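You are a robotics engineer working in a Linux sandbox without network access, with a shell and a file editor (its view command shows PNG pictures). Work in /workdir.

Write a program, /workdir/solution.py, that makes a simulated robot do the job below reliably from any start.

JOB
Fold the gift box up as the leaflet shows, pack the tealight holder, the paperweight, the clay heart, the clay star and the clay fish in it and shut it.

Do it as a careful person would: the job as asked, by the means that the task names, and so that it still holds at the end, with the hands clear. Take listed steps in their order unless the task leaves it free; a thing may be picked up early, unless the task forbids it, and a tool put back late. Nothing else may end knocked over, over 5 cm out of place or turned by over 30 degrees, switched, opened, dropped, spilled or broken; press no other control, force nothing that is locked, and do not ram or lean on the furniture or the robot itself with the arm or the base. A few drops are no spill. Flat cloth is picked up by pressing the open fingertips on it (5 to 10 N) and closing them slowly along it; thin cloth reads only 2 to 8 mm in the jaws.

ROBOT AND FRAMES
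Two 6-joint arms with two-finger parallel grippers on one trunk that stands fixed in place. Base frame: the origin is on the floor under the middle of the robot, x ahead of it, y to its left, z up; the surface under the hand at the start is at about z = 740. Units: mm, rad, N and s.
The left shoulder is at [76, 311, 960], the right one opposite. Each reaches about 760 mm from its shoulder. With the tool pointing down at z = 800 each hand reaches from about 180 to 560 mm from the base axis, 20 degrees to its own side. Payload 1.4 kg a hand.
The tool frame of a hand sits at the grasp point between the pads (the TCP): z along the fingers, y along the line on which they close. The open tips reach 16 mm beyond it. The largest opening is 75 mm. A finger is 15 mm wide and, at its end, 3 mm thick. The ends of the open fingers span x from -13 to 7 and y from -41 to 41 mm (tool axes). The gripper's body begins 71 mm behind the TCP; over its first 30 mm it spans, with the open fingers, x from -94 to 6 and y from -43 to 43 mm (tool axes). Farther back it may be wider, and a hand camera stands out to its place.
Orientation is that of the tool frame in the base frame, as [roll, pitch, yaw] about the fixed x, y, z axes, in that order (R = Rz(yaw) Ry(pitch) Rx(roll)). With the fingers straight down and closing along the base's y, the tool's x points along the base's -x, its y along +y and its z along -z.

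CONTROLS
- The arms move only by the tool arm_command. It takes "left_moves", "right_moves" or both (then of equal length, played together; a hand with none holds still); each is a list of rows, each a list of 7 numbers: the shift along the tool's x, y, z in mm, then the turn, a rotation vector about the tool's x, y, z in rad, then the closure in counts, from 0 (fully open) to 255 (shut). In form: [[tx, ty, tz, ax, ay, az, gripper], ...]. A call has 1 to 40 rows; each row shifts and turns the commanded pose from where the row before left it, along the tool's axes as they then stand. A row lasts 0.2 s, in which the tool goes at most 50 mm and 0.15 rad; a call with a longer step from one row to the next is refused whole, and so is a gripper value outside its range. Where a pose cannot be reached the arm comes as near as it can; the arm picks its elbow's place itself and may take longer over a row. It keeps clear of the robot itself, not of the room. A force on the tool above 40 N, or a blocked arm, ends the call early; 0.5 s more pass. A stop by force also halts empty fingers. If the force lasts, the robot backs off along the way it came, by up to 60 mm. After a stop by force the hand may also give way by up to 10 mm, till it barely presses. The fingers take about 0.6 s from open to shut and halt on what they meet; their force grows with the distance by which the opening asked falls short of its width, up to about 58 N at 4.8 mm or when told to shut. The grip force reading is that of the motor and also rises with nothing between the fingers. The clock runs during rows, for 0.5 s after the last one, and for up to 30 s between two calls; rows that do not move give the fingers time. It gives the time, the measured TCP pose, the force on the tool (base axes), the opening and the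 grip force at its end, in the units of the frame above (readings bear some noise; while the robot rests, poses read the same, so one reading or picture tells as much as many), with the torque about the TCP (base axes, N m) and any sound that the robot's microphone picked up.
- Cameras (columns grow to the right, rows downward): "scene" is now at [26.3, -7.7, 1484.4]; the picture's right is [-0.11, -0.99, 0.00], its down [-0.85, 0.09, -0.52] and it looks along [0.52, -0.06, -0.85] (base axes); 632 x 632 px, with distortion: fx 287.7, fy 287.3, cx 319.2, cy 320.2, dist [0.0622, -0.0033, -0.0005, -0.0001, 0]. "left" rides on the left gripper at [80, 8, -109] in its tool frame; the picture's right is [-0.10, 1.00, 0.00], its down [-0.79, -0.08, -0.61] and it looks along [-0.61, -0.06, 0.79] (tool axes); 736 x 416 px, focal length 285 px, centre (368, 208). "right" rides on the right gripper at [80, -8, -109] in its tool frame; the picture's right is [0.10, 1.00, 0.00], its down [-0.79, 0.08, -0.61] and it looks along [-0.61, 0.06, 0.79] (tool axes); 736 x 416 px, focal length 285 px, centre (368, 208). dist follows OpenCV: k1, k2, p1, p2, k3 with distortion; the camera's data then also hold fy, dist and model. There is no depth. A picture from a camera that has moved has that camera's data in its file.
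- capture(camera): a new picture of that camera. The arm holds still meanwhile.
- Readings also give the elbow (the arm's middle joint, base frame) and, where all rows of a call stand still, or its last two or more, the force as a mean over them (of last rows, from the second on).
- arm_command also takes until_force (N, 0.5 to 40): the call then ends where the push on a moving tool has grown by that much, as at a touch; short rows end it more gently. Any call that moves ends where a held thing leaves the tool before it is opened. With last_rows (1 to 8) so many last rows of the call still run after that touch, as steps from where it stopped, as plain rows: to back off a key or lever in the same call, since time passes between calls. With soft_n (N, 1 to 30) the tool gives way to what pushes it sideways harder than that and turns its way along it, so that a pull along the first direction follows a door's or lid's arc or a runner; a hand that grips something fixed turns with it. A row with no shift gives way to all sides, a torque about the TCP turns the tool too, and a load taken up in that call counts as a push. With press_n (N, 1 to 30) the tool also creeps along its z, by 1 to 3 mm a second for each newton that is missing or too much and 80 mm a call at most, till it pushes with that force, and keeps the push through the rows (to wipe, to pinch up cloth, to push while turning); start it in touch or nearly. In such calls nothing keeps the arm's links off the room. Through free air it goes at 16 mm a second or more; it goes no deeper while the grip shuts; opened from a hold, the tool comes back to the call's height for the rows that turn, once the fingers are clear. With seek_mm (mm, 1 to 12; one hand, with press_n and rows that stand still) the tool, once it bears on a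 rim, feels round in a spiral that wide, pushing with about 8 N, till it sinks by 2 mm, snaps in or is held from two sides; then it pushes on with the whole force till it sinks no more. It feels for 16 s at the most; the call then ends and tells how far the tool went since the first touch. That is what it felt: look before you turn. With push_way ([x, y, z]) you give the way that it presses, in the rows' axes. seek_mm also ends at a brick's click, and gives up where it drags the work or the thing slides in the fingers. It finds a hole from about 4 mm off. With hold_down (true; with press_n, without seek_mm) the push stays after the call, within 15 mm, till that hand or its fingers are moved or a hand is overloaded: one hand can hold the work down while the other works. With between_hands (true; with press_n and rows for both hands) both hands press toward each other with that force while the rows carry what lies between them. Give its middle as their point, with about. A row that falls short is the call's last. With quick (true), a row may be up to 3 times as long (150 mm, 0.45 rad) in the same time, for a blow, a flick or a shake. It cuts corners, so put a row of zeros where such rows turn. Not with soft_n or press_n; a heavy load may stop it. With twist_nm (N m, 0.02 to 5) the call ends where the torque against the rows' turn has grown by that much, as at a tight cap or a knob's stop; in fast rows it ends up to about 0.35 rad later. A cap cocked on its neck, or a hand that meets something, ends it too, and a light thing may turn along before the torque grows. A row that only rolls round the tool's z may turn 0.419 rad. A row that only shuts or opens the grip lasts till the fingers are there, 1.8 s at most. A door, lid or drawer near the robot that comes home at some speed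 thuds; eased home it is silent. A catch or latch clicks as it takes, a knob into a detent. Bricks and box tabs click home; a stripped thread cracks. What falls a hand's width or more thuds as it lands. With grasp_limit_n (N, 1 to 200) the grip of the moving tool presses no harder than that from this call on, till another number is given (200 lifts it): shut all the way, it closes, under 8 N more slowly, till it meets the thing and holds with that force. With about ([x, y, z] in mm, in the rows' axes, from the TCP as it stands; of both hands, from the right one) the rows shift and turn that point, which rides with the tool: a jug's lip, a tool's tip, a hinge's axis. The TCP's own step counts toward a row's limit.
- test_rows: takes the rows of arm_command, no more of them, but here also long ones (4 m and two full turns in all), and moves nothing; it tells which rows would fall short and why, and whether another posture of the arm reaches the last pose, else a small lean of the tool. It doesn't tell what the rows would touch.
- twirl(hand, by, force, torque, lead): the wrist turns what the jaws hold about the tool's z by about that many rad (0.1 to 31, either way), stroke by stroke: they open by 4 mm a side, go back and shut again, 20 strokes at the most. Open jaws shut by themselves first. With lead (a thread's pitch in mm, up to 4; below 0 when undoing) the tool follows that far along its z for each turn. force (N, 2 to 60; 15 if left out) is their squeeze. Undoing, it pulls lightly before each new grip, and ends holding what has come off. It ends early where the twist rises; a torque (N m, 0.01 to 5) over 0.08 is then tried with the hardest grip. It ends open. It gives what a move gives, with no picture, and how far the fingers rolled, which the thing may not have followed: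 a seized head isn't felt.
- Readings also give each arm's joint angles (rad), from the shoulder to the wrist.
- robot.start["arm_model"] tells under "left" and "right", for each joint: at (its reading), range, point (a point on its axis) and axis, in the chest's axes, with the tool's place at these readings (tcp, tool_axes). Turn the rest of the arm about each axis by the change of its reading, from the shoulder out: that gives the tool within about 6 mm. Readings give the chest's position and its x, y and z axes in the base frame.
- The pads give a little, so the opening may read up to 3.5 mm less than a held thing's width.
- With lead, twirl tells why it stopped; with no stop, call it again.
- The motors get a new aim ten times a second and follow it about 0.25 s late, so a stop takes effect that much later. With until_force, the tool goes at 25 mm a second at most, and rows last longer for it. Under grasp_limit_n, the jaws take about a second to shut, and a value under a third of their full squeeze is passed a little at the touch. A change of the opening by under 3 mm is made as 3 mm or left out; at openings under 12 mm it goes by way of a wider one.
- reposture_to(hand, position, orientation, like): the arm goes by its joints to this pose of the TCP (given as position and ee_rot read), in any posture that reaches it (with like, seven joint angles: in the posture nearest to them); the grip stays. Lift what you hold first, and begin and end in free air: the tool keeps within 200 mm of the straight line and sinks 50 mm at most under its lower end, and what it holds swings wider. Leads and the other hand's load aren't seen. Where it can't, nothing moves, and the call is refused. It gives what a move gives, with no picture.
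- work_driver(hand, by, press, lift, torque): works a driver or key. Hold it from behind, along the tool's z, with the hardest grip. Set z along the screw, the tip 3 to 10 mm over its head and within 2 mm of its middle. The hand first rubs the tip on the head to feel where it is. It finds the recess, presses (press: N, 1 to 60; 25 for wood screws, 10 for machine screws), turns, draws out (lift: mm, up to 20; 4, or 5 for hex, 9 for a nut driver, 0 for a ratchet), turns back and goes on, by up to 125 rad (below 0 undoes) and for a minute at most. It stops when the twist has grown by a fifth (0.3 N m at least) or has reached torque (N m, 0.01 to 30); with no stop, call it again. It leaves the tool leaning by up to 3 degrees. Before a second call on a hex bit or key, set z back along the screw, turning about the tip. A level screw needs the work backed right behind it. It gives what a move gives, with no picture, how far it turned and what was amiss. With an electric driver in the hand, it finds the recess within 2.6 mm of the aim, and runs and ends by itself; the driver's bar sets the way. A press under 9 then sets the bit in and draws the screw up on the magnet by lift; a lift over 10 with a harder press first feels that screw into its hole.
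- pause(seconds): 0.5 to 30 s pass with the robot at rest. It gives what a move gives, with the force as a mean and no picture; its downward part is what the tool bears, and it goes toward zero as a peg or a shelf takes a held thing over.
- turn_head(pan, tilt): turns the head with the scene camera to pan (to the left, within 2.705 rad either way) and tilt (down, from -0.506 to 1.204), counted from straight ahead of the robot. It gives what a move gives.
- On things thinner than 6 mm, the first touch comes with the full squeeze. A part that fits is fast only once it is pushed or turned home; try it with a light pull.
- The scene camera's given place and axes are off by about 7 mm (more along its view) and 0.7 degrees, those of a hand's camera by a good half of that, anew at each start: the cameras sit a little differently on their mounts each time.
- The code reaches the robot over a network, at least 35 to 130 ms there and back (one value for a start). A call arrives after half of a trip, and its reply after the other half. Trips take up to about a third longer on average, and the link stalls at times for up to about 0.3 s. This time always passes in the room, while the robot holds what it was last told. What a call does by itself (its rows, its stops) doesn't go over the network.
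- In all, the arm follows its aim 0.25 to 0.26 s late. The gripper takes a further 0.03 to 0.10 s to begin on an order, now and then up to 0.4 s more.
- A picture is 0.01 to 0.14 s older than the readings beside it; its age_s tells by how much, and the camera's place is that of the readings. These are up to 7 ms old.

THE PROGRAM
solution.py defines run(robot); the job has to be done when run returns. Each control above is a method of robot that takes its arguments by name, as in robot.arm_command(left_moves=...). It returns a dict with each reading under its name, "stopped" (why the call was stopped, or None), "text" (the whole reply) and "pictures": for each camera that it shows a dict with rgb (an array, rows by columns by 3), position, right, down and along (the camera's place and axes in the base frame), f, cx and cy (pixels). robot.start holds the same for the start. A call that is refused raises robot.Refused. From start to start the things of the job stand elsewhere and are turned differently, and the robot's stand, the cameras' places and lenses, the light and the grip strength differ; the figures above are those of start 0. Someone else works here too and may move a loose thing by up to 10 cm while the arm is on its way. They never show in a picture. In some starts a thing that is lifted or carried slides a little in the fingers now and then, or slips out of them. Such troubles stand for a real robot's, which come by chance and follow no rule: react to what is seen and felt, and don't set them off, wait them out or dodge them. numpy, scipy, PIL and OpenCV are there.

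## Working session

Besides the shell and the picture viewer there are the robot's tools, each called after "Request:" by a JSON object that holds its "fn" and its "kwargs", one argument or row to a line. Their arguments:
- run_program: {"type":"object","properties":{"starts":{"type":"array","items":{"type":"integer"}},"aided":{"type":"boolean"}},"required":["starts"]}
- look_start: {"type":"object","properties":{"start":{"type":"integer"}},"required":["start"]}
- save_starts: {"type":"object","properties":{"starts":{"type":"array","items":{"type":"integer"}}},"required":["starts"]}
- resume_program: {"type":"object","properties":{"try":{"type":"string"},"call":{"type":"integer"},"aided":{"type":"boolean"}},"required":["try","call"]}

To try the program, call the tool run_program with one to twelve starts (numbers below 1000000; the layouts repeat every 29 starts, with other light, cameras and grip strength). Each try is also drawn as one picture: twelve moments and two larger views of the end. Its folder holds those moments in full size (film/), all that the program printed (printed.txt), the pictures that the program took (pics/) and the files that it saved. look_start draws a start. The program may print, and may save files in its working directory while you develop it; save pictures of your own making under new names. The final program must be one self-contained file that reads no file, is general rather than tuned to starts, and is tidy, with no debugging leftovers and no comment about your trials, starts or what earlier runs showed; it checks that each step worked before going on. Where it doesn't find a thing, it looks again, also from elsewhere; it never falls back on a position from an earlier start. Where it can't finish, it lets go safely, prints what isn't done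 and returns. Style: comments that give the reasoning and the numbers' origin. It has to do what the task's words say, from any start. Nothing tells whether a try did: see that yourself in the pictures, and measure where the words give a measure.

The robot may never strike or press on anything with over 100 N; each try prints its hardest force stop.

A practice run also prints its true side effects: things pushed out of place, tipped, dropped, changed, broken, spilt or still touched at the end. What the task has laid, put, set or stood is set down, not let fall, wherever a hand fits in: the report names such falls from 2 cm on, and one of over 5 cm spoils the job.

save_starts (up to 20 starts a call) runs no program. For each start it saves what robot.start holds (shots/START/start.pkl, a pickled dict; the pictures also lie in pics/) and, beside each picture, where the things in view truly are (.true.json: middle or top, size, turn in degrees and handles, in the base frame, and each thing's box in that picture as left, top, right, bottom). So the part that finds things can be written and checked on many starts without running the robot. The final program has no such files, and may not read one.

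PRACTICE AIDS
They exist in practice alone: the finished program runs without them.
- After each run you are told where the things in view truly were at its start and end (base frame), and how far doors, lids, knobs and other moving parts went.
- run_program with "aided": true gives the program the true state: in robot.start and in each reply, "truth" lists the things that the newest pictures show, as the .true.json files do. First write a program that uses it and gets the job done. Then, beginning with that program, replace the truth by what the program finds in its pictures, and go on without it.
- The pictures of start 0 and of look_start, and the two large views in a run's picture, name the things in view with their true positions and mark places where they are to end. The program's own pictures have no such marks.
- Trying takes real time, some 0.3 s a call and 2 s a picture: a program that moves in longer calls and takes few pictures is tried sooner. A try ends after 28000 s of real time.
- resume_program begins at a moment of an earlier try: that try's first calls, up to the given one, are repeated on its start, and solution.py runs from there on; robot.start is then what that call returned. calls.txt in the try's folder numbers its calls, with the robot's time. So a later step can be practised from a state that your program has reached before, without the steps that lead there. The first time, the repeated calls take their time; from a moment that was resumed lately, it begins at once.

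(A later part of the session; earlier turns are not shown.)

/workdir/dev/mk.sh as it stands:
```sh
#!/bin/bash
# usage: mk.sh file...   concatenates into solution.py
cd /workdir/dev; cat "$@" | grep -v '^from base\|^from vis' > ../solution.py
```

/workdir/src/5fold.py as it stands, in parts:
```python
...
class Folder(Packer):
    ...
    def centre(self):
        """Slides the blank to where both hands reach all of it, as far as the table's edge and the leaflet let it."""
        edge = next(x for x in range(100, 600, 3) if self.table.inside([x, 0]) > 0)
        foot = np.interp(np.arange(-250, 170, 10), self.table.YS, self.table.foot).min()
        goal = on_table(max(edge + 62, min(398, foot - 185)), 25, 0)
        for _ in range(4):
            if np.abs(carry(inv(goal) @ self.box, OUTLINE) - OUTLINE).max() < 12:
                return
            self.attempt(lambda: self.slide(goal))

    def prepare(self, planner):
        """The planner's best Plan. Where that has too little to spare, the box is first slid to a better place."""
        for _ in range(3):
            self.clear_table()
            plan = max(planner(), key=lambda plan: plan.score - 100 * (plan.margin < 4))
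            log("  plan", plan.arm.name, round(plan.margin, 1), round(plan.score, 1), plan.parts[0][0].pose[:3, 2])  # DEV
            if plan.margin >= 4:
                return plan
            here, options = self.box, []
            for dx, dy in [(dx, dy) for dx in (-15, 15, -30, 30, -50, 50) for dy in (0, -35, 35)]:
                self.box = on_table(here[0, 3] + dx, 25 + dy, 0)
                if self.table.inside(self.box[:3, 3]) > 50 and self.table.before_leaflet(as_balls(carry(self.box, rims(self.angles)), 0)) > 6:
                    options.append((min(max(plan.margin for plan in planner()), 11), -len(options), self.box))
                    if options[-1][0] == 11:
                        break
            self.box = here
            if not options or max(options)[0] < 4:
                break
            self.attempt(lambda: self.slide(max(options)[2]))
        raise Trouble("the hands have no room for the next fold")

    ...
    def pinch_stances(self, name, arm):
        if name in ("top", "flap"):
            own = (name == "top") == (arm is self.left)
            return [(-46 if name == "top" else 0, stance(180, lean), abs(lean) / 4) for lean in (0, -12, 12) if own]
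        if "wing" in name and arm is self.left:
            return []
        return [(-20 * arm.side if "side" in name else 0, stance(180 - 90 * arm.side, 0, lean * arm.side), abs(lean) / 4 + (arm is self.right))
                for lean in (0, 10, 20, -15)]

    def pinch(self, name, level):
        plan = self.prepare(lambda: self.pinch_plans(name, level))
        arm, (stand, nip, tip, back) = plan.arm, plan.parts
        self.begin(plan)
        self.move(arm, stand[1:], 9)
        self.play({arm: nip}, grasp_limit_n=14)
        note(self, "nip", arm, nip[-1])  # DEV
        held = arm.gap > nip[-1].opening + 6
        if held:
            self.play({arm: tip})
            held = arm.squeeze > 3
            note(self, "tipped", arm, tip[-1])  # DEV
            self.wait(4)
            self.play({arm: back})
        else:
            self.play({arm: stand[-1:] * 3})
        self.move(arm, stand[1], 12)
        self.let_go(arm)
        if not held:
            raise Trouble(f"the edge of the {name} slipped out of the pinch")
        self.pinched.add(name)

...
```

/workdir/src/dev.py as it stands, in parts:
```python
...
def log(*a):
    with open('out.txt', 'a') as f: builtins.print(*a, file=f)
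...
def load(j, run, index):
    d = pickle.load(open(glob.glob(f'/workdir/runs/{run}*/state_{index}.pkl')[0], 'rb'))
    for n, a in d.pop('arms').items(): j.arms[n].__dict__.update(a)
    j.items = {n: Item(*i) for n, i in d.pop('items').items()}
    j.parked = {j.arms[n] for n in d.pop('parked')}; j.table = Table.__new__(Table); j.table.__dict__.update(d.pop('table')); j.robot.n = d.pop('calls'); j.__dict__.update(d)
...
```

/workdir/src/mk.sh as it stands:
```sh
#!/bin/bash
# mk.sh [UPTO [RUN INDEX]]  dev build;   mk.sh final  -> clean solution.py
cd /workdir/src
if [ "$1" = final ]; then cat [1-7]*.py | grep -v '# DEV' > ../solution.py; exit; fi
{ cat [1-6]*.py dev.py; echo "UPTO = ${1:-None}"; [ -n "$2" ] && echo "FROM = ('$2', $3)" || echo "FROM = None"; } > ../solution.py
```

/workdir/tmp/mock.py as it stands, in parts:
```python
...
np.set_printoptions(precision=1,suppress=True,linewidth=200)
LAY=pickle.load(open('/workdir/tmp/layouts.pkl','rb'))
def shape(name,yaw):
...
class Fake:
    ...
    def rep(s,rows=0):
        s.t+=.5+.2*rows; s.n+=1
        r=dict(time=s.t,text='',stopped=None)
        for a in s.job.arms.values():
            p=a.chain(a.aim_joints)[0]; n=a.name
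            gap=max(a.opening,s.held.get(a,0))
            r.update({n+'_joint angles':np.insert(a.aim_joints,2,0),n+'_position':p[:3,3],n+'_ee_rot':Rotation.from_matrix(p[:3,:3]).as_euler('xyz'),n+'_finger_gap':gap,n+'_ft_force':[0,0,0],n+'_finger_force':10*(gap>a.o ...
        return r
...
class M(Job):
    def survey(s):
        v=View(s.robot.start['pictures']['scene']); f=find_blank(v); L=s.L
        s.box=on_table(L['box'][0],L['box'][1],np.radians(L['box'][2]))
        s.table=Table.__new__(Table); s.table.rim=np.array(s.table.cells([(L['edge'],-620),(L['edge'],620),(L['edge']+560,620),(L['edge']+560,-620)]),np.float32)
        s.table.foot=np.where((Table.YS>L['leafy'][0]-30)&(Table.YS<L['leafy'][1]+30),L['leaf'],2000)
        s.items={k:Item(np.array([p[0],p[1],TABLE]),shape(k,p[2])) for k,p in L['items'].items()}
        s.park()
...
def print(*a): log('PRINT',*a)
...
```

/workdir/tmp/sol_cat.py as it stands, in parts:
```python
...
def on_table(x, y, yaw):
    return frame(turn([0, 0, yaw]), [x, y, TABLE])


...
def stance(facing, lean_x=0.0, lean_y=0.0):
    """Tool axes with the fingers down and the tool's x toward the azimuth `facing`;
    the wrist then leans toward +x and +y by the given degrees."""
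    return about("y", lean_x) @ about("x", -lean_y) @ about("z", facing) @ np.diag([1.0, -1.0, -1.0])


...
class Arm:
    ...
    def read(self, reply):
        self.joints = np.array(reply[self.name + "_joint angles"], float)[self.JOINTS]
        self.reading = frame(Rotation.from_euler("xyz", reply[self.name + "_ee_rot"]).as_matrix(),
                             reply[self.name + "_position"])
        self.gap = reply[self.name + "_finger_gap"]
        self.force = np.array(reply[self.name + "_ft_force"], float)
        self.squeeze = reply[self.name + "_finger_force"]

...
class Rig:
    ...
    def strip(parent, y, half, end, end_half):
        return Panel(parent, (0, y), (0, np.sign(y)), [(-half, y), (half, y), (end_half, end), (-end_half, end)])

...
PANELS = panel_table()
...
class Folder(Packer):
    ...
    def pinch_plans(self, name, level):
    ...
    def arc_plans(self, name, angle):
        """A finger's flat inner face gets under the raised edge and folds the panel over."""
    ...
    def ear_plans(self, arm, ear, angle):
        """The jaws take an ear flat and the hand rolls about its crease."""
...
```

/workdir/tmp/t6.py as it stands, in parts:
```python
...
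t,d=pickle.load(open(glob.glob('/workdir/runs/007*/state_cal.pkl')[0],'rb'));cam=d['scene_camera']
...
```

```bash
cd /workdir; python - <<'E'
import pickle,numpy as np,re
L=pickle.load(open('/workdir/tmp/layouts.pkl','rb'))
T={int(l.split()[0]):l.strip() for l in open('/workdir/tmp/t8.txt')}
for n in range(29):
    l=L[n]; m=re.match(r'\d+ edge \[(\d+), (\d+)\] foot \[(.*?)\]',T[n]); e0,f0=l['edge'],l['leaf']
    if m:
        l['edge']=(int(m[1])+int(m[2]))/2; f=[int(v) for v in m[3].split() if l['edge']+350<int(v)<l['edge']+450]
        l['leaf']=min(f) if f else l['edge']+375
    else:
        if not 170<l['edge']<345: l['edge']=l['box'][0]-170
        l['leaf']=l['edge']+385
    y=np.nan_to_num(np.mean(l['leafy'])); l['leafy']=(y-200,y+200)
    if len(l['items'])<5: l['items']['clay star']=[600,400,0]
    print(n,l['box'],l['edge'],l['leaf'],round(y),'*' if not m else '', [tuple(int(v) for v in p[:2]) for p in l['items'].values()])
pickle.dump(L,open('/workdir/tmp/layouts2.pkl','wb'))
E
sed -i "s/layouts.pkl/layouts2.pkl/; s/r=dict(time=s.t,text=''/r=dict(time=s.t,text='time'/" tmp/mock.py; export OMP_NUM_THREADS=1; timeout 550 python tmp/mock.py v 18 | cut -c1-170 | grep -v 'held\|down' | head -90
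```

```text
0 (453.0, 62.0, -19.0) 280.0 700 -19  [(493, -417), (516, -304), (504, 336), (642, 40), (680, 167)]
1 (479.0, 18.0, -14.0) 241.0 625 -90  [(412, -445), (289, -390), (492, 366), (560, 280), (588, 362)]
2 (393.0, 69.0, -11.0) 182.5 574 110  [(578, -366), (332, -452), (377, 356), (495, 521), (309, 461)]
3 (435.0, 96.0, 23.0) 227.5 646 149  [(533, -295), (293, -335), (433, 447), (331, 348), (546, 384)]
4 (480.0, 117.0, 23.0) 322.0 707.0 -194 * [(457, -325), (730, -304), (419, 468), (625, 493), (490, 379)]
5 (403.0, 32.0, -12.0) 179.0 538 71  [(416, -411), (269, -363), (280, 313), (439, 317), (221, 392)]
6 (403.0, 103.0, -24.0) 222.0 597.0 12  [(295, -430), (338, -321), (276, 315), (339, 391), (496, 362)]
7 (467.0, 103.0, -9.0) 225.0 628 242  [(445, -311), (332, -418), (383, 508), (334, 372), (457, 442)]
8 (372.0, 62.0, -16.0) 236.0 643 -21  [(345, -362), (439, -410), (404, 465), (370, 338), (610, 294)]
9 (446.0, -4.0, 1.0) 272.0 682 -130  [(419, -466), (542, -388), (526, 274), (693, 218), (367, 352)]
10 (439.0, 125.0, -26.0) 306.0 691.0 -175 * [(750, -305), (434, -492), (341, 372), (695, 285), (444, 429)]
11 (400.0, 62.0, -24.0) 234.5 592 -8  [(343, -341), (441, -366), (410, 330), (483, 448), (547, 296)]
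12 (362.0, -25.0, -26.0) 181.5 548 -21  [(570, -477), (304, -454), (541, 249), (244, 341), (352, 371)]
13 (384.0, 80.0, -10.0) 232.5 622 4  [(602, -288), (423, -362), (352, 389), (285, 273), (533, 423)]
14 (481.0, 68.0, 11.0) 332.0 745 -71  [(411, -412), (696, -373), (471, 371), (384, 308), (586, 373)]
15 (484.0, 75.0, -8.0) 279.0 667 -67  [(413, -497), (643, -338), (421, 387), (701, 327), (768, 234)]
16 (438.0, 121.0, 16.0) 276.5 643 67  [(461, -410), (573, -332), (710, 403), (346, 411), (583, 325)]
17 (384.0, 102.0, -5.0) 226.5 601.5 -195  [(428, -351), (565, -336), (312, 501), (313, 365), (550, 442)]
18 (412.0, 99.0, 2.0) 228.5 595 143  [(312, -414), (535, -299), (388, 496), (292, 346), (554, 331)]
19 (442.0, 10.0, 8.0) 296.0 671.0 -14  [(539, -443), (371, -439), (316, 271), (740, 274), (551, 265)]
20 (471.0, 10.0, 3.0) 284.0 654 -80  [(374, -436), (628, -410), (577, 281), (382, 244), (749, 169)]
21 (418.0, 141.0, 1.0) 230.0 604 173  [(649, -250), (413, -380), (436, 433), (308, 470), (600, 400)]
22 (349.0, 9.0, 6.0) 173.0 529 -82  [(384, -489), (482, -448), (223, 355), (296, 278), (635, 208)]
23 (423.0, -17.0, 14.0) 279.0 637 -38  [(407, -554), (423, -434), (473, 318), (375, 260), (639, 339)]
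24 (460.0, 104.0, 5.0) 227.0 643 42  [(362, -348), (577, -351), (541, 467), (440, 405), (346, 490)]
25 (355.0, 54.0, -30.0) 197.0 586 -70  [(330, -463), (615, -354), (247, 376), (380, 345), (546, 270)]
26 (455.0, 105.0, -9.0) 230.0 622 35  [(310, -420), (374, -331), (536, 359), (233, 238), (313, 429)]
27 (512.0, 111.0, 4.0) 338.5 713.5 -162  [(490, -317), (690, -273), (464, 346), (344, 324), (616, 400)]
28 (429.0, 85.0, -3.0) 236.0 613 209  [(461, -331), (574, -389), (447, 422), (476, 515), (336, 341)]
18 (412.0, 99.0, 2.0) 228.5 595                 ~~~~^^
  File "sol", line 1184, in pack
  File "/workdir/tmp/mock.py", line 55, in attempt
    super().attempt(action,g)
    ~~~~~~~~~~~~~~~^^^^^^^^^^
  File "sol", line 1160, in attempt
  File "sol", line 1179, in action
  File "/workdir/tmp/mock.py", line 71, in shift
    s.items[name]=Item(carry(m,i.middle),i.footprint@m[:2,:2].T); log('  SHIFT',name,i.middle[:2],'->',s.items[name].middle[:2],'tilt',round(np.degrees(np.arccos(-place.p
                                                                                                                                       ~~~~~^^^^^^^^^^^^^^^^^^^^^^^^^^^^^^
ValueError: cannot convert float NaN to integer
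 t 906 cpu 46
    == 0 find the blank t 0 calls 0 cpu 0 near 0
    == 1 find the left arm's errors t 4 calls 1 cpu 1 near 396
    == 2 find the right arm's errors t 52 calls 12 cpu 2 near 334
    == 3 look at the blank t 97 calls 23 cpu 4 near 261
    == 4 slide the blank into reach t 97 calls 23 cpu 4 near 999
      SLIDE [398.  25.]
      item paperweight right [ 535. -299.  740.] [0. 0. 0.] 1.0 50 23 
      SHIFT paperweight [ 535. -299.] -> [ 390. -395.] tilt 0
       press right 39 [  42.8 -195.3    3.5]
       press left 39 [42.8 25.3  3.5]
    == 5 fold the near side up t 141 calls 43 cpu 11 near 54
      plan left 9.2 9.2 [ 0.1  0.  -1. ]
      plan left 36.1 19.7 [ 0.2 -0.4 -0.9]
       press right 41 [ 62.8 -35.7   4.7]
    == 6 fold the far side up t 219 calls 68 cpu 14 near 51
      plan left -42.6 -45.1 [-0.1 -0.2 -1. ]
      SLIDE [383.  25.]
       press right 39 [   2.7 -160.3    3.5]
       press left 41 [42.8 25.7  4.7]
      plan left 26.3 15.0 [-0.1 -0.3 -0.9]
      plan left 40.7 20.0 [-0.1 -0.4 -0.9]
       press right 41 [-27.9 -35.9   5.6]
    == 7 fold the near front ear in t 327 calls 104 cpu 19 near 44
      plan left 28.7 17.8 [ 0.1  0.  -1. ]
       press right 39 [   2.7 -155.3    3.5]
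    == 8 fold the far front ear in t 363 calls 113 cpu 20 near 51
      plan left 45.4 20.0 [-0.1 -0.4 -0.9]
       press right 41 [   2.7 -195.7    4.7]
    == 9 fold the near back ear in t 405 calls 122 cpu 21 near 60
      plan right 39.3 15.5 [ 0.1 -0.  -1. ]
       press left 41 [  2.8 107.7   4.7]
    == 10 fold the far back ear in t 441 calls 131 cpu 22 near 43
      plan right 21.8 20.0 [-0.1  0.2 -1. ]
       press left 41 [ -2.9 107.4   4.8]
    == 11 roll the front wall t 482 calls 140 cpu 23 near 47
      plan left 58.2 20.0 [ 0.  -0.1 -1. ]
      plan left 81.5 20.0 [ 0.  -0.5 -0.9]
       press right 39 [ 32.8 -40.3   3.5]
      plan left 27.3 20.0 [ 0.  0. -1.]
       press right 28 [  4.8 -47.6   3.3]
      plan left 63.5 20.0 [ 0.  -0.5 -0.9]
       press right 37 [  4.2 -42.7   5.4]
    == 12 fold the far wing up t 625 calls 199 cpu 26 near 30
      plan right 54.9 19.0 [-0.1  0.  -1. ]
      plan right 65.8 20.0 [ 0.   0.5 -0.9]
       press left 28 [ -48.  -214.7    4.8]
    == 13 fold the near wing up t 702 calls 225 cpu 28 near -21
      plan right 14.3 9.5 [ 0.1 -0.3 -1. ]
      plan right 50.2 20.0 [ 0.   0.5 -0.9]
       press left 14 [  19.9 -210.     2.7]
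    == 14 fold the flap up t 775 calls 251 cpu 30 near 15
      plan right 85.6 20.0 [ 0.   0.1 -1. ]
      plan right 72.1 20.0 [ 0.   0.1 -1. ]
       press left 39 [   4.8 -160.     5.4]
    == 15 pack the clay fish t 836 calls 272 cpu 31 near 41
      item clay fish left [554. 331. 740.] [0. 0. 0.] 1.0 30 13 
      SHIFT clay fish [554. 331.] -> [383.  -8.] tilt 15
    == 16 pack the tealight holder t 863 calls 281 cpu 36 near 384
      item tealight holder right [ 312. -414.  740.] [0. 0. 0.] 0.99 56 32 
      SHIFT tealight holder [ 312. -414.] -> [332. -17.] tilt 0
    == 17 pack the paperweight t 886 calls 290 cpu 41 near 338
      item paperweight right [ 390. -395.  740.] [0. 0. 0.] 1.0 50 44 /workdir/tmp/mock.py:71: RuntimeWarning: invalid value encountered in arccos
  s.items[name]=Item(carry(m,i.middle),i.footprint@m[:2,:2].T); log('  SHIFT',name,i.middle[:2],'->',s.items[name].middle[:2],'tilt',round(np.degrees(np.arccos(-place.pose[2,2]))))
```

```bash
cd /workdir; sed -i 's/np.arccos(-place.pose\[2,2\])/np.arccos(min(1,-place.pose[2,2]))/' tmp/mock.py; cat > tmp/f2.py <<'E'
exec(open('/workdir/tmp/mock.py').read().split("if __name__")[0])
f=Fake(pickle.load(open(f'/workdir/shots/18/start.pkl','rb'))); j=M(f); f.job=j; j.L=dict(LAY[18],edge=150,leaf=900); j.survey()
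P=builtins.print
def best(g): return max(p.margin for p in g)
S=[('near pinch',lambda:j.pinch_plans('near side',-3.5)),('near arc',lambda:j.arc_plans('near side',150)),{'near side':84},
('far pinch',lambda:j.pinch_plans('far side',-3.5)),('far arc',lambda:j.arc_plans('far side',150)),{'far side':84},
('nfe',lambda:j.ear_plans(j.left,'near front ear',148)),('ffe',lambda:j.ear_plans(j.left,'far front ear',148)),('nbe',lambda:j.ear_plans(j.right,'near back ear',162)),('fbe',lambda:j.ear_plans(j.right,'far back ear',162)),
('top',lambda:j.pinch_plans('top',-3.5)),('crease',j.crease_plans),('hoist',j.hoist_plans),('roll',j.roll_plans),
('fw pinch',lambda:j.pinch_plans('far wing',-3.5)),('fw arc',lambda:j.arc_plans('far wing',158)),('nw pinch',lambda:j.pinch_plans('near wing',-3.5)),('nw arc',lambda:j.arc_plans('near wing',158)),
('flap pinch',lambda:j.pinch_plans('flap',-3.5)),('flap arc',lambda:j.arc_plans('flap',95)),{'flap':52},('back',j.back_plans)]
XS=(340,355,370,385,400,415,430,450,470)
for y in map(int,sys.argv[1:]):
  j.angles=dict.fromkeys(PANELS,0.); P('y',y,' '*7,*[f'{x:4d}' for x in XS])
  for s in S:
    if isinstance(s,dict): j.angles.update(s); continue
    r=[]
    for x in XS: j.box=on_table(x,y,0); r.append(best(s[1]()))
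    P(f'{s[0]:12}',*[f'{v:4.0f}' for v in r])
E
export OMP_NUM_THREADS=1; time python tmp/f2.py 25
```

```text
y 25          340  355  370  385  400  415  430  450  470
near pinch    -32  -18   -4   10   12   24   33   44   57
near arc        2   17   32   47   62   77   92  100   98
far pinch      68   61   47   22  -23  -37  -47  -63  -81
far arc        97  100  102  101  100   98   97   93   84
nfe             2   17   32   47   58   60   62   65   66
ffe            54   55   50   45   40   33   25  -11  -12
nbe             2   17   32   40   43   45   48   51   53
fbe            20   22   24   21    7  -16  -20  -22  -14
top            50   47   46   60   60   57   61   79   75
crease         68   83   84   85   92   94   94   94   94
hoist          36   51   61   60   58   57   55   51   47
roll           67   69   66   63   60   56   52   45   37
fw pinch       73   71   66   63   59   53   45   31  -20
fw arc         82   82   81   80   79   78   76   70   69
nw pinch      -22   -9    3   16   28   41   50   53   54
nw arc         18   34   49   64   77   76   82   83   81
flap pinch     68   81   89   85   82   95  107  102   97
flap arc       74   77   77   87   94  101  100   96   92
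back           26   41   56   65   65   65   65   63   62
real	0m21.718s
user	0m21.481s
sys	0m0.174s
```

```bash
cd /workdir; python - <<'E'
s=open('src/5fold.py').read()
old=s[s.index('        return [(-20 * arm.side if "side" in name'):s.index('    def pinch(self')]
new='''        return [(along * arm.side, stance(180 - 90 * arm.side, 0, lean * arm.side), (abs(lean) + abs(along) / 4) / 4 + (arm is self.right))
                for lean in (0, 10, 20, -15) for along in ((0, -30, 45) if "side" in name else (0,))]

'''
s=s.replace(old,new); open('src/5fold.py','w').write(s)
E
export OMP_NUM_THREADS=1; python tmp/f2.py 25 | grep 'pinch\|fe\|be\|^y' | head -9 & python tmp/f2.py 0 > tmp/o0.txt; wait; cat tmp/o0.txt
```

```text
y 25          340  355  370  385  400  415  430  450  470
near pinch    -31  -17   -4   10   23   28   37   45   58
far pinch      76   70   64   57   48   22  -21  -42  -57
nfe             2   17   32   47   58   60   62   65   66
ffe            54   55   50   45   40   33   25  -11  -12
nbe             2   17   32   40   43   45   48   51   53
fbe            20   22   24   21    7  -16  -20  -22  -14
fw pinch       73   71   66   63   59   53   45   31  -20
nw pinch      -22   -9    3   16   28   41   50   53   54
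y 0          340  355  370  385  400  415  430  450  470
near pinch    -31  -18   -4   10   23   25   36   44   57
near arc        2   17   32   47   62   77   92  100  105
far pinch      74   68   61   53   32  -14  -34  -49  -66
far arc        97  104  107  105  104  102   98   92   75
nfe             2   17   32   47   50   52   55   57   60
ffe            49   49   44   39   32   22    0  -12  -30
nbe             2   17   32   47   50   52   55   57   60
fbe            25   26   28   30   21    7  -19  -11  -20
top            44   41   44   57   54   51   61   71   68
crease         69   82   88   85   92   96   96   96   95
hoist          36   51   54   53   51   49   47   43   37
roll           67   66   63   60   56   52   48   41   32
fw pinch       71   67   66   61   57   52   44   31  -25
fw arc         77   76   75   74   73   73   72   71   65
nw pinch      -23  -11    2   14   26   39   51   51   55
nw arc         18   33   48   63   75   72   78   76   76
flap pinch     71   81   93   89   86   95  109  106  101
flap arc       73   76   75   87   94  101   99   95   91
back           26   41   56   66   65   64   62   59   55
```

```bash
cd /workdir; sed -i 's/min(398, foot - 185)), 25, 0)/min(395, foot - 185)), 10, 0)/; s/here\[0, 3\] + dx, 25 + dy/here[0, 3] + dx, 10 + dy/' src/5fold.py; src/mk.sh 7; export OMP_NUM_THREADS=1; (python tmp/mock.py q 18 22 12 5 4 14 27 15 10 19 20 0 9 16 2 25 > tmp/mock1.txt 2>&1 &)
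```

```text
(no output)
```

Request:
{"fn": "run_program", "kwargs": {
  "starts": [18],
  "aided": true
}}

```text
start 18: the program ran to its end; ended at 118 s after 46 calls; force stops 0; side effects: none; picture: runs/060_start18/film.png
truly, at the start (base frame, mm): gift box middle [412.0, 99.0, 741.0], turned -178.0 degrees; tealight holder middle [312.0, -414.0, 749.0], turned 127.0 degrees; gift box inside top [412.0, 97.0, 743.0], turned -178.0 degrees; paperweight middle [535.0, -299.0, 749.0], turned -63.0 degrees; clay heart middle [388.0, 496.0, 748.0], turned 177.0 degrees; clay star middle [292.0, 346.0, 748.0], turned -171.0 degrees; clay fish middle [554.0, 331.0, 748.0], turned 111.0 degrees; gift box right lid wing middle [307.0, -127.0, 741.0], turned to 0.0 degrees (shut 90.0, open 0.0); gift box right back ear middle [294.0, -17.0, 741.0], turned to 0.0 degrees (shut 90.0, open 0.0); gift box lid middle [419.0, -121.0, 741.0], turned to 0.0 degrees (shut 90.0, open 0.0); gift box back wall middle [416.0, -14.0, 741.0], turned to -0.0 degrees (shut 90.0, open 0.0); gift box lid flap middle [422.0, -223.0, 741.0], turned to 0.0 degrees (shut 90.0, open 0.0); gift box right side middle [290.0, 95.0, 741.0], turned to 0.0 degrees (shut 90.0, open 0.0); gift box left lid wing middle [531.0, -120.0, 741.0], turned to 0.0 degrees (shut 90.0, open 0.0); gift box left back ear middle [538.0, -9.0, 741.0], turned to 0.0 degrees (shut 90.0, open 0.0); gift box left side middle [534.0, 102.0, 741.0], turned to 0.0 degrees (shut 90.0, open 0.0)
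truly, at the end (base frame, mm): gift box middle [412.0, 99.0, 741.0], turned -178.0 degrees; tealight holder middle [312.0, -414.0, 749.0], turned 127.0 degrees; gift box inside top [412.0, 97.0, 743.0], turned -178.0 degrees; paperweight middle [535.0, -299.0, 749.0], turned -63.0 degrees; clay heart middle [388.0, 496.0, 748.0], turned 177.0 degrees; clay star middle [292.0, 346.0, 748.0], turned -171.0 degrees; clay fish middle [554.0, 331.0, 748.0], turned 111.0 degrees; gift box inner wall middle [407.0, 268.0, 741.0], turned to -0.0 degrees (shut 90.0, open 0.0); gift box wall top middle [408.0, 240.0, 741.0], turned to -0.0 degrees (shut 90.0, open 0.0); gift box right front ear middle [287.0, 207.0, 741.0], turned to -0.0 degrees (shut 90.0, open 0.0); gift box front wall middle [409.0, 211.0, 741.0], turned to -0.0 degrees (shut 90.0, open 0.0); gift box lid flap middle [422.0, -223.0, 741.0], turned to 0.0 degrees (shut 90.0, open 0.0); gift box left front ear middle [531.0, 215.0, 741.0], turned to -0.0 degrees (shut 90.0, open 0.0); gift box right lid wing middle [307.0, -127.0, 741.0], turned to 0.0 degrees (shut 90.0, open 0.0); gift box right side middle [290.0, 95.0, 741.0], turned to 0.0 degrees (shut 90.0, open 0.0)
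truly, parts that move: gift box right lid wing turns from 90 (shut) to 0 (open) degrees: 0 at the start, 0 to 0 on the way, 0 at the end; gift box right back ear turns from 90 (shut) to 0 (open) degrees: 0 at the start, 0 to 0 on the way, 0 at the end; gift box lid turns from 90 (shut) to 0 (open) degrees: 0 at the start, 0 to 0 on the way, 0 at the end; gift box back wall turns from 90 (shut) to 0 (open) degrees: -0 at the start, -0 to -0 on the way, -0 at the end; gift box lid flap turns from 90 (shut) to 0 (open) degrees: 0 at the start, 0 to 0 on the way, 0 at the end; gift box right side turns from 90 (shut) to 0 (open) degrees: 0 at the start, 0 to 0 on the way, 0 at the end; gift box left lid wing turns from 90 (shut) to 0 (open) degrees: 0 at the start, 0 to 0 on the way, 0 at the end; gift box left back ear turns from 90 (shut) to 0 (open) degrees: 0 at the start, 0 to 0 on the way, 0 at the end
```

```bash
cd /workdir; dev/o | cut -c1-220
```

```text
15:24
== 0 find the blank (call 0, 0 s, real 0, near 0)
== 1 find the left arm's errors (call 3, 6 s, real 8, near 396)
left 257 0.15 [11.2  8.3 11.1]
left 147 0.13 [-3.   1.4 -0.6]
left 164 0.13 [-1.3 -1.2 -1.1]
left 161 0.12 [-1.1  1.4 -0.5]
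left 186 0.13 [-1.1  1.  -0.8]
left 248 0.14 [ 0.4 -0.4  0.2]
left 258 0.12 [-1.1  2.5 -0. ]
left 179 0.14 [-1.  -0.7 -0.1]
left 151 0.16 [-0.3 -1.  -0.2]
left 146 0.19 [ 0.5 -0.8 -1.3]
[0.5 0.9 0.5 0.8 0.5 1.1 1.3 0.8 0.5 0.8] [ 0.1 -0.3  0.3  5.1  1.1  1.9] [21.8  3.6 -6. ] [ 2.7  2.2 -2.3]
== 2 find the right arm's errors (call 24, 62 s, real 67, near 330)
right 178 0.15 [10.2  6.6  3.2]
    hover r miss [-0.1 -1.6 -3.9]  gap 75.0 0.0 
right 195 0.12 [ 0.   2.4 -0.7]
right 235 0.14 [-3.   3.7  1.1]
right 217 0.12 [1.2 0.3 0.4]
right 134 0.1 [ 1.4 -0.8 -1.4]
right 137 0.14 [-1.1 -0.8  0.1]
right 165 0.13 [-0.2  0.2 -1.2]
right 123 0.2 [-1.   0.2 -0.1]
right 253 0.16 [-0.4 -1.2 -1.5]
right 154 0.14 [-0.9  1.3  0.1]
[0.9 0.9 0.6 1.  0.7 0.6 0.7 1.  0.8 0.9] [ 0.1 -0.1  0.2  2.7  1.5 -0.2] [10.6 10.  -4.1] [-1.9  4.9  4.4]
== 3 look at the blank (call 45, 118 s, real 122, near 231)
== FAILED Traceback (most recent call last):
  File "solution.py", line 1783, in run
    step()
    ~~~~^^
  File "solution.py", line 955, in look
    seen(self, list(guesses[0]), tracker.misfit(self.box, angles))  # DEV
    ~~~~^^^^^^^^^^^^^^^^^^^^^^^^^^^^^^^^^^^^^^^^^^^^^^^^^^^^^^^^^^
  File "solution.py", line 1755, in seen
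    log(f" look {j.shot['time']:.0f} box {j.box[:2, 3]} {np.degrees(yaw_of(j.box)):.1f}", true_box(j, j.shot), f"fit {misfit:.3f}", *[f"{ab(n)}={j.angles[n]:.0f}({A.get(n, '')})" for n in loose], 'no:' + ','.join(n[-5:] 
                 ~~~~~~^^^^^^^^
KeyError: 'time'
```

```bash
cd /workdir; sed -i "s/j.shot\['time'\]/j.reply['time']/" src/dev.py; python - <<'E'
import pickle
L=pickle.load(open('runs/060_start18/log.pkl','rb'))
print(L[-1][0],L[-1][2].keys(), [t['name'] for t in L[-1][2].get('truth',[])])
print(L[0][1]['box'], L[-1][1]['box'])
E
cat tmp/mock1.txt | cut -c1-150 | uniq | head -60; src/mk.sh 7 060 3
```

```text
scene dict_keys(['stopped', 'text', 'taken', 'truth', 'pictures']) ['gift box', 'tealight holder', 'gift box inside', 'paperweight', 'clay heart', 'clay star', 'clay fish', 'gift box inner wall', 'gift box wall top', 'gift box right front ear', 'gift box front wall', 'gift box lid flap', 'gift box left front ear', 'gift box right lid wing', 'gift box right side']
[[1. 0. 0. 0.]
 [0. 1. 0. 0.]
 [0. 0. 1. 0.]
 [0. 0. 0. 1.]] [[ 9.99608048e-01 -2.79955408e-02  0.00000000e+00  4.10773747e+02]
 [ 2.79955408e-02  9.99608048e-01  0.00000000e+00  1.04943479e+02]
 [ 0.00000000e+00  0.00000000e+00  1.00000000e+00  7.40000000e+02]
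 [ 0.00000000e+00  0.00000000e+00  0.00000000e+00  1.00000000e+00]]
18 (412.0, 99.0, 2.0) 228.5 595 OK t 1052 cpu 59
      SLIDE [395.  10.]
      SHIFT clay fish [554. 331.] -> [395. -23.] tilt 15
22 (349.0, 9.0, 6.0) 173.0 529 FAIL at fold the near side up: the edge of the near side does not come up t 144 cpu 73
      SLIDE [344.  10.]
    TROUBLE the hands have no room for the next fold
```

Request:
{"fn": "resume_program", "kwargs": {
  "try": "060_start18",
  "call": 45,
  "aided": true
}}

```text
start 18: the program ran to its end; ended at 566 s after 161 calls; force stops 4, the hardest at 40 N; side effects: none; picture: runs/061_start18/film.png
truly, at the start (base frame, mm): gift box middle [412.0, 99.0, 741.0], turned -178.0 degrees; tealight holder middle [312.0, -414.0, 749.0], turned 127.0 degrees; gift box inside top [412.0, 97.0, 743.0], turned -178.0 degrees; paperweight middle [535.0, -299.0, 749.0], turned -63.0 degrees; clay heart middle [388.0, 496.0, 748.0], turned 177.0 degrees; clay star middle [292.0, 346.0, 748.0], turned -171.0 degrees; clay fish middle [554.0, 331.0, 748.0], turned 111.0 degrees; gift box right lid wing middle [307.0, -127.0, 741.0], turned to 0.0 degrees (shut 90.0, open 0.0); gift box right back ear middle [294.0, -17.0, 741.0], turned to 0.0 degrees (shut 90.0, open 0.0); gift box lid middle [419.0, -121.0, 741.0], turned to 0.0 degrees (shut 90.0, open 0.0); gift box back wall middle [416.0, -14.0, 741.0], turned to -0.0 degrees (shut 90.0, open 0.0); gift box lid flap middle [422.0, -223.0, 741.0], turned to 0.0 degrees (shut 90.0, open 0.0); gift box right side middle [290.0, 95.0, 741.0], turned to 0.0 degrees (shut 90.0, open 0.0); gift box left lid wing middle [531.0, -120.0, 741.0], turned to 0.0 degrees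 (shut 90.0, open 0.0); gift box left back ear middle [538.0, -9.0, 741.0], turned to 0.0 degrees (shut 90.0, open 0.0); gift box left side middle [534.0, 102.0, 741.0], turned to 0.0 degrees (shut 90.0, open 0.0)
truly, at the end (base frame, mm): gift box middle [410.0, 9.0, 741.0], turned 177.0 degrees; tealight holder middle [312.0, -414.0, 749.0], turned 127.0 degrees; gift box inside top [409.0, 7.0, 743.0], turned 177.0 degrees; paperweight middle [409.0, -415.0, 749.0], turned -83.0 degrees; clay heart middle [388.0, 496.0, 748.0], turned 177.0 degrees; clay star middle [292.0, 346.0, 748.0], turned -171.0 degrees; clay fish middle [554.0, 331.0, 748.0], turned 111.0 degrees; gift box lid flap middle [394.0, -312.0, 742.0], turned to 0.2 degrees (shut 90.0, open 0.0); gift box right lid wing middle [287.0, -208.0, 742.0], turned to 0.2 degrees (shut 90.0, open 0.0); gift box lid middle [399.0, -210.0, 742.0], turned to -0.1 degrees (shut 90.0, open 0.0); gift box inner wall middle [418.0, 178.0, 742.0], turned to -0.0 degrees (shut 90.0, open 0.0); gift box right front ear middle [315.0, 126.0, 767.0], turned to -0.7 degrees (shut 90.0, open 0.0); gift box left lid wing middle [511.0, -219.0, 742.0], turned to 0.5 degrees (shut 90.0, open 0.0); gift box wall top middle [416.0, 150.0, 742.0], turned to -0.0 degrees (shut 90.0, open 0.0); gift box front wall middle [415.0, 121.0, 742.0], turned to 0.0 degrees (shut 90.0, open 0.0); gift box right back ear middle [304.0, -98.0, 767.0], turned to -0.7 degrees (shut 90.0, open 0.0)
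truly, parts that move: gift box right lid wing turns from 90 (shut) to 0 (open) degrees: 0 at the start, 0 to 0.2 on the way, 0.2 at the end; gift box right back ear turns from 90 (shut) to 0 (open) degrees: 0 at the start, -6.5 to 0.3 on the way, -0.7 at the end; gift box lid turns from 90 (shut) to 0 (open) degrees: 0 at the start, -0.2 to 0 on the way, -0.1 at the end; gift box back wall turns from 90 (shut) to 0 (open) degrees: -0 at the start, -0 to 0.2 on the way, 0.1 at the end; gift box lid flap turns from 90 (shut) to 0 (open) degrees: 0 at the start, 0 to 0.3 on the way, 0.2 at the end; gift box right side turns from 90 (shut) to 0 (open) degrees: 0 at the start, 0 to 137.8 on the way, 81.7 at the end; gift box left lid wing turns from 90 (shut) to 0 (open) degrees: 0 at the start, 0 to 0.6 on the way, 0.5 at the end; gift box left back ear turns from 90 (shut) to 0 (open) degrees: 0 at the start, -3.6 to 1.2 on the way, -1.1 at the end
Trouble: stopped in row 3 (right hand): the force on the tool passed its limit at 40 N (the readings are from after the stop); the commanded pose is now the measured one
Trouble: the edge of the far side slipped out of the pinch
While the left hand backed out: stopped in row 9 (left hand): the force on the tool passed its limit at 40 N (the readings are from after the stop); the commanded pose is now the measured one
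Trouble: stopped in row 4 (left hand): the force on the tool passed its limit at 40 N (the readings are from after the stop); the commanded pose is now the measured one
While the left hand backed out: stopped in row 9 (left hand): the force on the tool passed its limit at 40 N (the readings are from after the stop); the commanded pose is now the measured one
```

```bash
cd /workdir; dev/o | cut -c1-220
```

```text
15:36
== 3 look at the blank (call 45, 118 s, real 0, near 231)
 look 118 box [411.3 105.2] 1.6 err [0. 0.] -0.4 fit 0.000 
== 4 slide the blank into reach (call 46, 118 s, real 2, near 999)
  item paperweight right [ 534.2 -292.8  740. ] [2.5 0.6 0. ] 0.88 48 35 err [-0.1 -0. ]
  held 47.5 17.7 [-1.1 -0.4 -0.3]
  down 47.5 [-1.2 -1.2  1.4]
 look 145 box [411.3 105.2] 1.6 err [-0. -0.] -0.4 fit 0.000 
   press right 39 [  42.8 -195.3    3.5]
   press left 39 [42.8 25.3  3.5]
   misfit 0.003
 look 177 box [394.4  27.6] 0.1 err [-0.9  0.4] 0.1 fit 0.000 
   press right 39 [  42.8 -195.3    3.5]
    hover r miss [-1.   1.8 -4.7]  gap 0.0 35.3 
   press left 39 [42.8 25.3  3.5]
   misfit 0.003
 look 204 box [394.7  14.7] -0.0 err [-0.6  0.5] -0.0 fit 0.000 
== 5 fold the near side up (call 83, 204 s, real 110, near 54)
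  plan right 8.2 3.5 [ 0.1 -0.3 -1. ]
   misfit 0.002
  !! 216.4 stopped in row 3 (right hand): the force on the tool passed its limit at 40 N (the readings are from after the stop); the commanded pose is now the measured one []
TROUBLE stopped in row 3 (right hand): the force on the tool passed its limit at 40 N (the readings are from after the stop); the commanded pose is now the measured one
 look 226 box [397.5  12.1] 0.7 err [-0.8  0.9] -0.3 fit 0.000 
  plan right 7.9 3.2 [ 0.1 -0.3 -1. ]
   misfit 0.002
    nip r miss [ 5.4 -3.6 -0.4]  gap 54.0 12.1 
    tipped r miss [ 2.3 -2.3  0.6]  gap 52.6 11.5 ns=25.8 
 look 264 box [394.7  12. ] 0.6 err [0.4 0.9] -0.4 fit 0.000 
  plan left 29.7 18.0 [ 0.1 -0.4 -0.9]
   press right 41 [ 62.8 -36.1   5.4]
   misfit 0.009
    steer l miss [ 1.9 -9.7  5.6] x [0. 0. 0.] gap 61.5 2.6 ns=38.3 
    steer l miss [ 0.6 -9.4  4.2] x [-0.2 -0.7  0.7] gap 61.5 3.0 ns=40.3 
    steer l miss [ 0.4 -8.8  3.4] x [-0.4 -1.5  1. ] gap 61.5 2.1 
    steer l miss [ 0.7 -5.2  0.5] x [-0.6 -2.4  1.2] gap 46.9 2.5 ns=56.7 
    steer l miss [-25.3  19.  -12.7] x [-0.6 -3.1  0.7] gap 34.2 1.1 ns=103.7 
    steer l miss [-32.4  21.5 -16.5] x [-3.3 -1.   1.8] gap 34.0 0.1 ns=49.1 
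    steer l miss [-26.3   9.4 -11.2] x [-3.6  0.7  1.6] gap 34.0 0.1 
    steer l miss [-24.2   2.5  -8. ] x [-3.8  0.8  1.1] gap 34.0 0.1 
    steer l miss [-21.1  -1.9  -3.2] x [-3.9  0.4  0.8] gap 34.0 0.0 
    steer l miss [-16.4  -6.4   2.8] x [-3.9  0.1  1. ] gap 34.0 0.0 
    steer l miss [-8.9 -7.9  5.9] x [-3.6 -0.2  1.6] gap 34.0 0.0 
    steer l miss [  1.4 -11.1  11.1] x [-3.3 -0.4  2.2] gap 34.0 0.1 
    dwelt l miss [  1.3 -11.1  11. ]  gap 34.0 0.0 err [-3.6 -1.1] 1.6
 look 323 box [398.   14.4] -1.0 err [-0.2  1.2] -0.0 fit 0.000 ns=48() 
  plan left 20.1 19.7 [ 0.2 -0.4 -0.9]
   press right 41 [ 62.8 -35.7   4.7]
   misfit 0.007
    steer l miss [-22.2   0.5  -6.1] x [0. 0. 0.] gap 61.2 0.5 ns=77.0 
    steer l miss [-16.2   4.1  -7.6] x [-2.9  0.   0.9] gap 61.0 0.6 ns=72.5 
    steer l miss [-11.8   4.6  -6.6] x [-3.9  0.1  0.8] gap 61.0 0.7 ns=67.8 
    steer l miss [-7.1  2.5 -2.7] x [-4.   0.2  0.4] gap 46.2 1.1 ns=73.2 
    steer l miss [-4.   1.7 -1.9] x [-3.9  0.4  0.6] gap 34.5 1.0 ns=83.8 
    steer l miss [-3.   1.2 -2.3] x [-3.9  0.4  0.5] gap 34.6 1.3 ns=97.6 
    steer l miss [-0.5  1.3 -2.3] x [-4.   0.4  0.3] gap 34.5 1.8 ns=107.9 
    steer l miss [ 4.6 -2.8  2.5] x [-3.8  0.3 -0.3] gap 34.5 1.5 ns=118.1 
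    steer l miss [12.9 -9.8  8.9] x [-3.4  0.1 -0.3] gap 34.5 2.3 ns=128.9 
    steer l miss [ 12.7 -10.2   9.3] x [-2.5 -0.4  0.4] gap 34.6 1.9 
    steer l miss [ 12.6 -10.6   9.1] x [-1.6 -1.   1.1] gap 34.6 2.8 
    steer l miss [ 15.4 -10.4   5.2] x [-0.8 -1.6  1.8] gap 34.6 2.1 ns=135.2 nbe=-1.5 
    steer l miss [ 14.5 -11.2   5.4] x [ 0.8 -2.6  0.9] gap 34.8 2.3 nfe=-3.1 nbe=-3.1 
    steer l miss [ 13.9 -11.5   5.4] x [ 2.1 -3.4  0.1] gap 34.9 3.9 nfe=-5.1 nbe=-5.0 
    dwelt l miss [ 13.7 -11.3   5.6]  gap 34.8 2.8 err [-1.2  1.2] -0.0
 look 386 box [398.9  14.1] -1.1 err [-0.4  0.9] -0.1 fit 0.000 ns=79() 
== 6 fold the far side up (call 149, 386 s, real 326, near 46)
  plan left 21.5 15.0 [-0.1 -0.3 -0.9]
    hover l miss [ 4.5 -5.3 -1.5]  gap 64.2 0.0 ns=82.0 
   misfit 0.001
    nip l miss [-3.6 -1.9  3.4]  gap 60.0 13.9 
    tipped l miss [ 5.3 -1.4  1.9]  gap 43.0 0.0 fs=5.4 
TROUBLE the edge of the far side slipped out of the pinch
  !! 427.2 stopped in row 9 (left hand): the force on the tool passed its limit at 40 N (the readings are from after the stop); the commanded pose is now the measured one []
 look 436 box [400.8  14.5] -1.2 err [0.5 1.3] -0.2 fit 0.000 
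  plan left 15.9 10.9 [-0.1 -0.3 -0.9]
    hover l miss [-18.9   9.7 -34.5]  gap 63.9 0.0 fs=0.7 
   misfit 0.001
    nip l miss [-5.9 -7.1  1.8]  gap 43.6 0.1 
  !! 455.9 stopped in row 4 (left hand): the force on the tool passed its limit at 40 N (the readings are from after the stop); the commanded pose is now the measured one []
TROUBLE stopped in row 4 (left hand): the force on the tool passed its limit at 40 N (the readings are from after the stop); the commanded pose is now the measured one
  !! miss left 1.2 [ 0.5  1.3  0.3  1.4  1.2 -1.1]
  !! 458.3 stopped in row 9 (left hand): the force on the tool passed its limit at 40 N (the readings are from after the stop); the commanded pose is now the measured one []
 look 467 box [408.6  13.3] -4.2 err [0.3 0.1] -0.2 fit 0.000 
  plan right 7.8 -1.0 [-0.1  0.3 -0.9]
   misfit 0.001
    nip r miss [-8.1  2.9  1.1]  gap 51.3 9.2 
    tipped r miss [-6.2 -0.2 -1.6]  gap 47.7 12.2 fs=29.4 
 look 507 box [413.1  13.3] -4.3 err [1.8 0.2] -0.3 fit 0.000 
  plan left 24.5 17.3 [ 0.  -0.4 -0.9]
   press right 37 [-42.9 -35.9   5.6]
    hover l miss [ 3.   1.3 -2.5]  gap 74.7 0.0 fs=11.2 
   misfit 0.003
    steer l miss [-4.6  1.   1.6] x [0. 0. 0.] gap 61.6 2.9 fs=39.1 
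    steer l miss [ 3.   1.5 -7. ] x [-0.6  0.3  0.7] gap 47.1 2.3 fs=65.9 
    steer l miss [ 2.8  1.3 -6.4] x [ 0.1  0.1 -0.8] gap 46.9 2.4 
    steer l miss [ 1.6  1.5 -5.8] x [ 0.8 -0.1 -2.1] gap 46.9 2.2 fs=64.2 
    steer l miss [ 4.8  2.1 -0.8] x [ 1.3 -0.3 -3.2] gap 34.4 2.2 fs=83.3 
    steer l miss [16.9  0.5  8.3] x [ 1.8 -0.1 -3.5] gap 34.4 1.8 fs=118.9 
    steer l miss [14.7  0.3 10.7] x [ 2.9  0.2 -2.7] gap 34.4 1.9 fs=134.7 ffe=-0.8 fbe=-0.8 
    steer l miss [ 7.1 -0.3  8.4] x [ 3.7  0.7 -1.3] gap 34.4 1.9 
    steer l miss [ 0.5 -0.1  2.8] x [3.9 1.  0.1] gap 34.4 1.0 
    steer l miss [-9.4 -6.7  3. ] x [3.7 1.2 0.6] gap 34.4 2.5 
    dwelt l miss [-9.1 -6.9  3. ]  gap 34.4 2.1 err [ 3.8 -1.8] -1.3
 look 566 box [408.5  15.9] -2.9 err [-0.8  0.7] 0.1 fit 0.000 fs=81() 
== DONE call 206 real 543
Trouble: stopped in row 3 (right hand): the force on the tool passed its limit at 40 N (the readings are from after the stop); the commanded pose is now the measured one
Trouble: the edge of the far side slipped out of the pinch
While the left hand backed out: stopped in row 9 (left hand): the force on the tool passed its limit at 40 N (the readings are from after the stop); the commanded pose is now the measured one
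Trouble: stopped in row 4 (left hand): the force on the tool passed its limit at 40 N (the readings are from after the stop); the commanded pose is now the measured one
While the left hand backed out: stopped in row 9 (left hand): the force on the tool passed its limit at 40 N (the readings are from after the stop); the commanded pose is now the measured one
```

```bash
cd /workdir; cat tmp/mock1.txt | cut -c1-150 | uniq | head -50; sed -n '58,66p' runs/061_start18/calls.txt | cut -c1-200; grep -n "def pinch" -A32 dev/fold.py | head -60
```

```text
18 (412.0, 99.0, 2.0) 228.5 595 OK t 1052 cpu 59
      SLIDE [395.  10.]
      SHIFT clay fish [554. 331.] -> [395. -23.] tilt 15
22 (349.0, 9.0, 6.0) 173.0 529 FAIL at fold the near side up: the edge of the near side does not come up t 144 cpu 73
      SLIDE [344.  10.]
    TROUBLE the hands have no room for the next fold
12 (362.0, -25.0, -26.0) 181.5 548 OK t 1106 cpu 81
      SLIDE [363.  10.]
      SLIDE [393.  10.]
      SLIDE [343.  10.]
      SLIDE [393.  10.]
5 (403.0, 32.0, -12.0) 179.0 538 OK t 1111 cpu 89
      SLIDE [353.  10.]
      SLIDE [383.  45.]
      SLIDE [333.  10.]
      SLIDE [363.  10.]
      SLIDE [378.  45.]
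      SHIFT clay fish [221. 392.] -> [378.  12.] tilt 15
4 (480.0, 117.0, 23.0) 322.0 707.0 FAIL at fold the near wing up: could not fold the near wing up t 885 cpu 81
      SLIDE [395.  10.]
      SLIDE [445.  10.]
      SLIDE [415. -25.]
    TROUBLE the edge of the far side slipped out of the pinch
      !! miss right 1.8 [ 0.4  1.3  0.4  1.4  1.2 -1.1]
      !! miss right 3.5 [ 0.4  1.4  0.   1.5  1.2 -1.1]
      !! miss right 5.5 [ 0.4  1.5  0.   1.5  1.2 -1.1]
      !! miss right 2.1 [ 0.4  1.3  0.2  1.5  1.2 -1.1]
      !! miss right 37.6 [ 0.4  1.3  0.   1.5  1.2 -1.1]
      !! miss right 401.9 [ 0.4  2.1  0.   1.5  1.2 -1.1]
      !! miss right 369.1 [ 0.4  2.1  0.   1.5  1.2 -1.1]
      !! miss right 336.8 [ 0.4  2.1  0.   1.5  1.2 -1.1]
      !! miss right 304.9 [ 0.3  2.1  0.   1.5  1.2 -1.1]
      !! miss right 319.9 [ 0.3  2.1  0.   1.5  1.2 -1.1]
      !! miss right 335.2 [ 0.3  2.1  0.   1.5  1.3 -1.1]
      !! miss right 350.0 [ 0.3  2.1  0.   1.5  1.3 -1. ]
      !! miss right 365.0 [ 0.2  2.1  0.   1.5  1.3 -1. ]
      !! miss right 387.1 [ 0.2  2.1  0.   1.5  1.3 -1. ]
      !! miss right 410.2 [ 0.2  2.1  0.   1.5  1.3 -1. ]
      !! miss right 434.0 [ 0.2  2.1  0.   1.5  1.3 -1. ]
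      !! miss right 458.4 [ 0.2  2.1  0.   1.5  1.3 -1. ]
      !! miss right 434.8 [ 0.1  2.1  0.   1.5  1.3 -0.9]
      !! miss right 405.0 [ 0.1  2.1  0.   1.5  1.3 -0.9]
      !! miss right 375.4 [ 0.1  2.1  0.   1.5  1.3 -0.9]
      !! miss right 346.1 [ 0.1  2.1  0.   1.5  1.3 -0.9]
      !! miss right 350.5 [ 0.   2.1  0.   1.5  1.3 -0.8]
      !! miss right 354.5 [-0.   2.1  0.   1.5  1.4 -0.8]
      !! miss right 358.2 [-0.1  2.1  0.   1.5  1.4 -0.7]
      !! miss right 361.6 [-0.1  2.1  0.   1.5  1.4 -0.7]
      !! miss right 364.7 [-0.2  2.1  0.   1.5  1.4 -0.6]
      !! miss right 367.5 [-0.2  2.1  0.   1.5  1.4 -0.6]
58 152.7 s arm_command
59 157.5 s arm_command
60 157.6 s capture
61 159.6 s arm_command
62 163.7 s arm_command
63 164.5 s arm_command
64 165.3 s arm_command
65 166.2 s arm_command
66 167.2 s arm_command
53:    def pinch(self, arm, hinge, out, length, axes, inset=5, top=22):
54-        """Lifts a flat panel's edge: one finger stands by the crease, the other nips the edge, and the hand tips."""
55-        spindle, anchor = np.cross(out, UP), hinge * [1, 1, 0] - inset * out + CARD * UP
56-
57-        def aim(tilt, opening, press=0, rise=0, closing=None):
58-            return self.put(turn(np.radians(tilt) * spindle) @ axes, anchor + rise * UP, opening, -out, -press * UP, closing)
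59-
60-        nip = length + inset
61-        wide, level = nip + 8, -3
62-        self.travel(arm, aim(level, wide, rise=10))
63-        good = 0
64-        for _ in range(5):
65-            self.move(arm, [aim(level, wide), aim(level, wide, 26)], 9)
66-            self.play({arm: [aim(level, max(g, nip), 26, closing=g) for g in (nip + 4, nip, nip - 4, *[nip - 14] * 4)]}, grasp_limit_n=14)
67-            held = arm.gap
68-            print("pinch", held - length, arm.squeeze, self.tip(arm, -out), self.tip(arm, out), arm.force)  # DEV
69-            self.play({arm: [aim(tilt, nip, 26, closing=nip - 14) for tilt in np.arange(level, top, 1.5)]})
70-            print(arm.gap - length, arm.squeeze, arm.force); tr(self)  # DEV
71-            good += 2 * (arm.squeeze > 3)
72-            self.take(self.robot.pause(seconds=4)); tr(self); print(arm.gap - length, arm.squeeze)
73-            self.play({arm: [aim(top, wide, 24)] * 2 + [aim(tilt, wide, 20) for tilt in np.linspace(top, level, 6)]})
74-            self.move(arm, [aim(level, wide), aim(level, wide, rise=5)], 12); tr(self, "rest")
75-            if good == 2:
76-                break
77-        self.let_go(arm)
78-
79-    def arc(self, hinge, out, length, axes, rest, angle, stiffness=.11):
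80-        """Aims that fold a raised panel on to an angle, with the flat inner face of one finger."""
81-        def aim(x, z, opening, push=(0, 0, 0)):
82-            return self.put(axes, hinge + x * out + z * UP, opening, out, push)
83-
84-        lift, fold, radius = [aim(length + 7, 45, OPEN), aim(length + 7, 0, OPEN), aim(length, 0, OPEN, -3 * out)], [], length - 12
85-        bite = length * np.sin(np.radians(rest))
```

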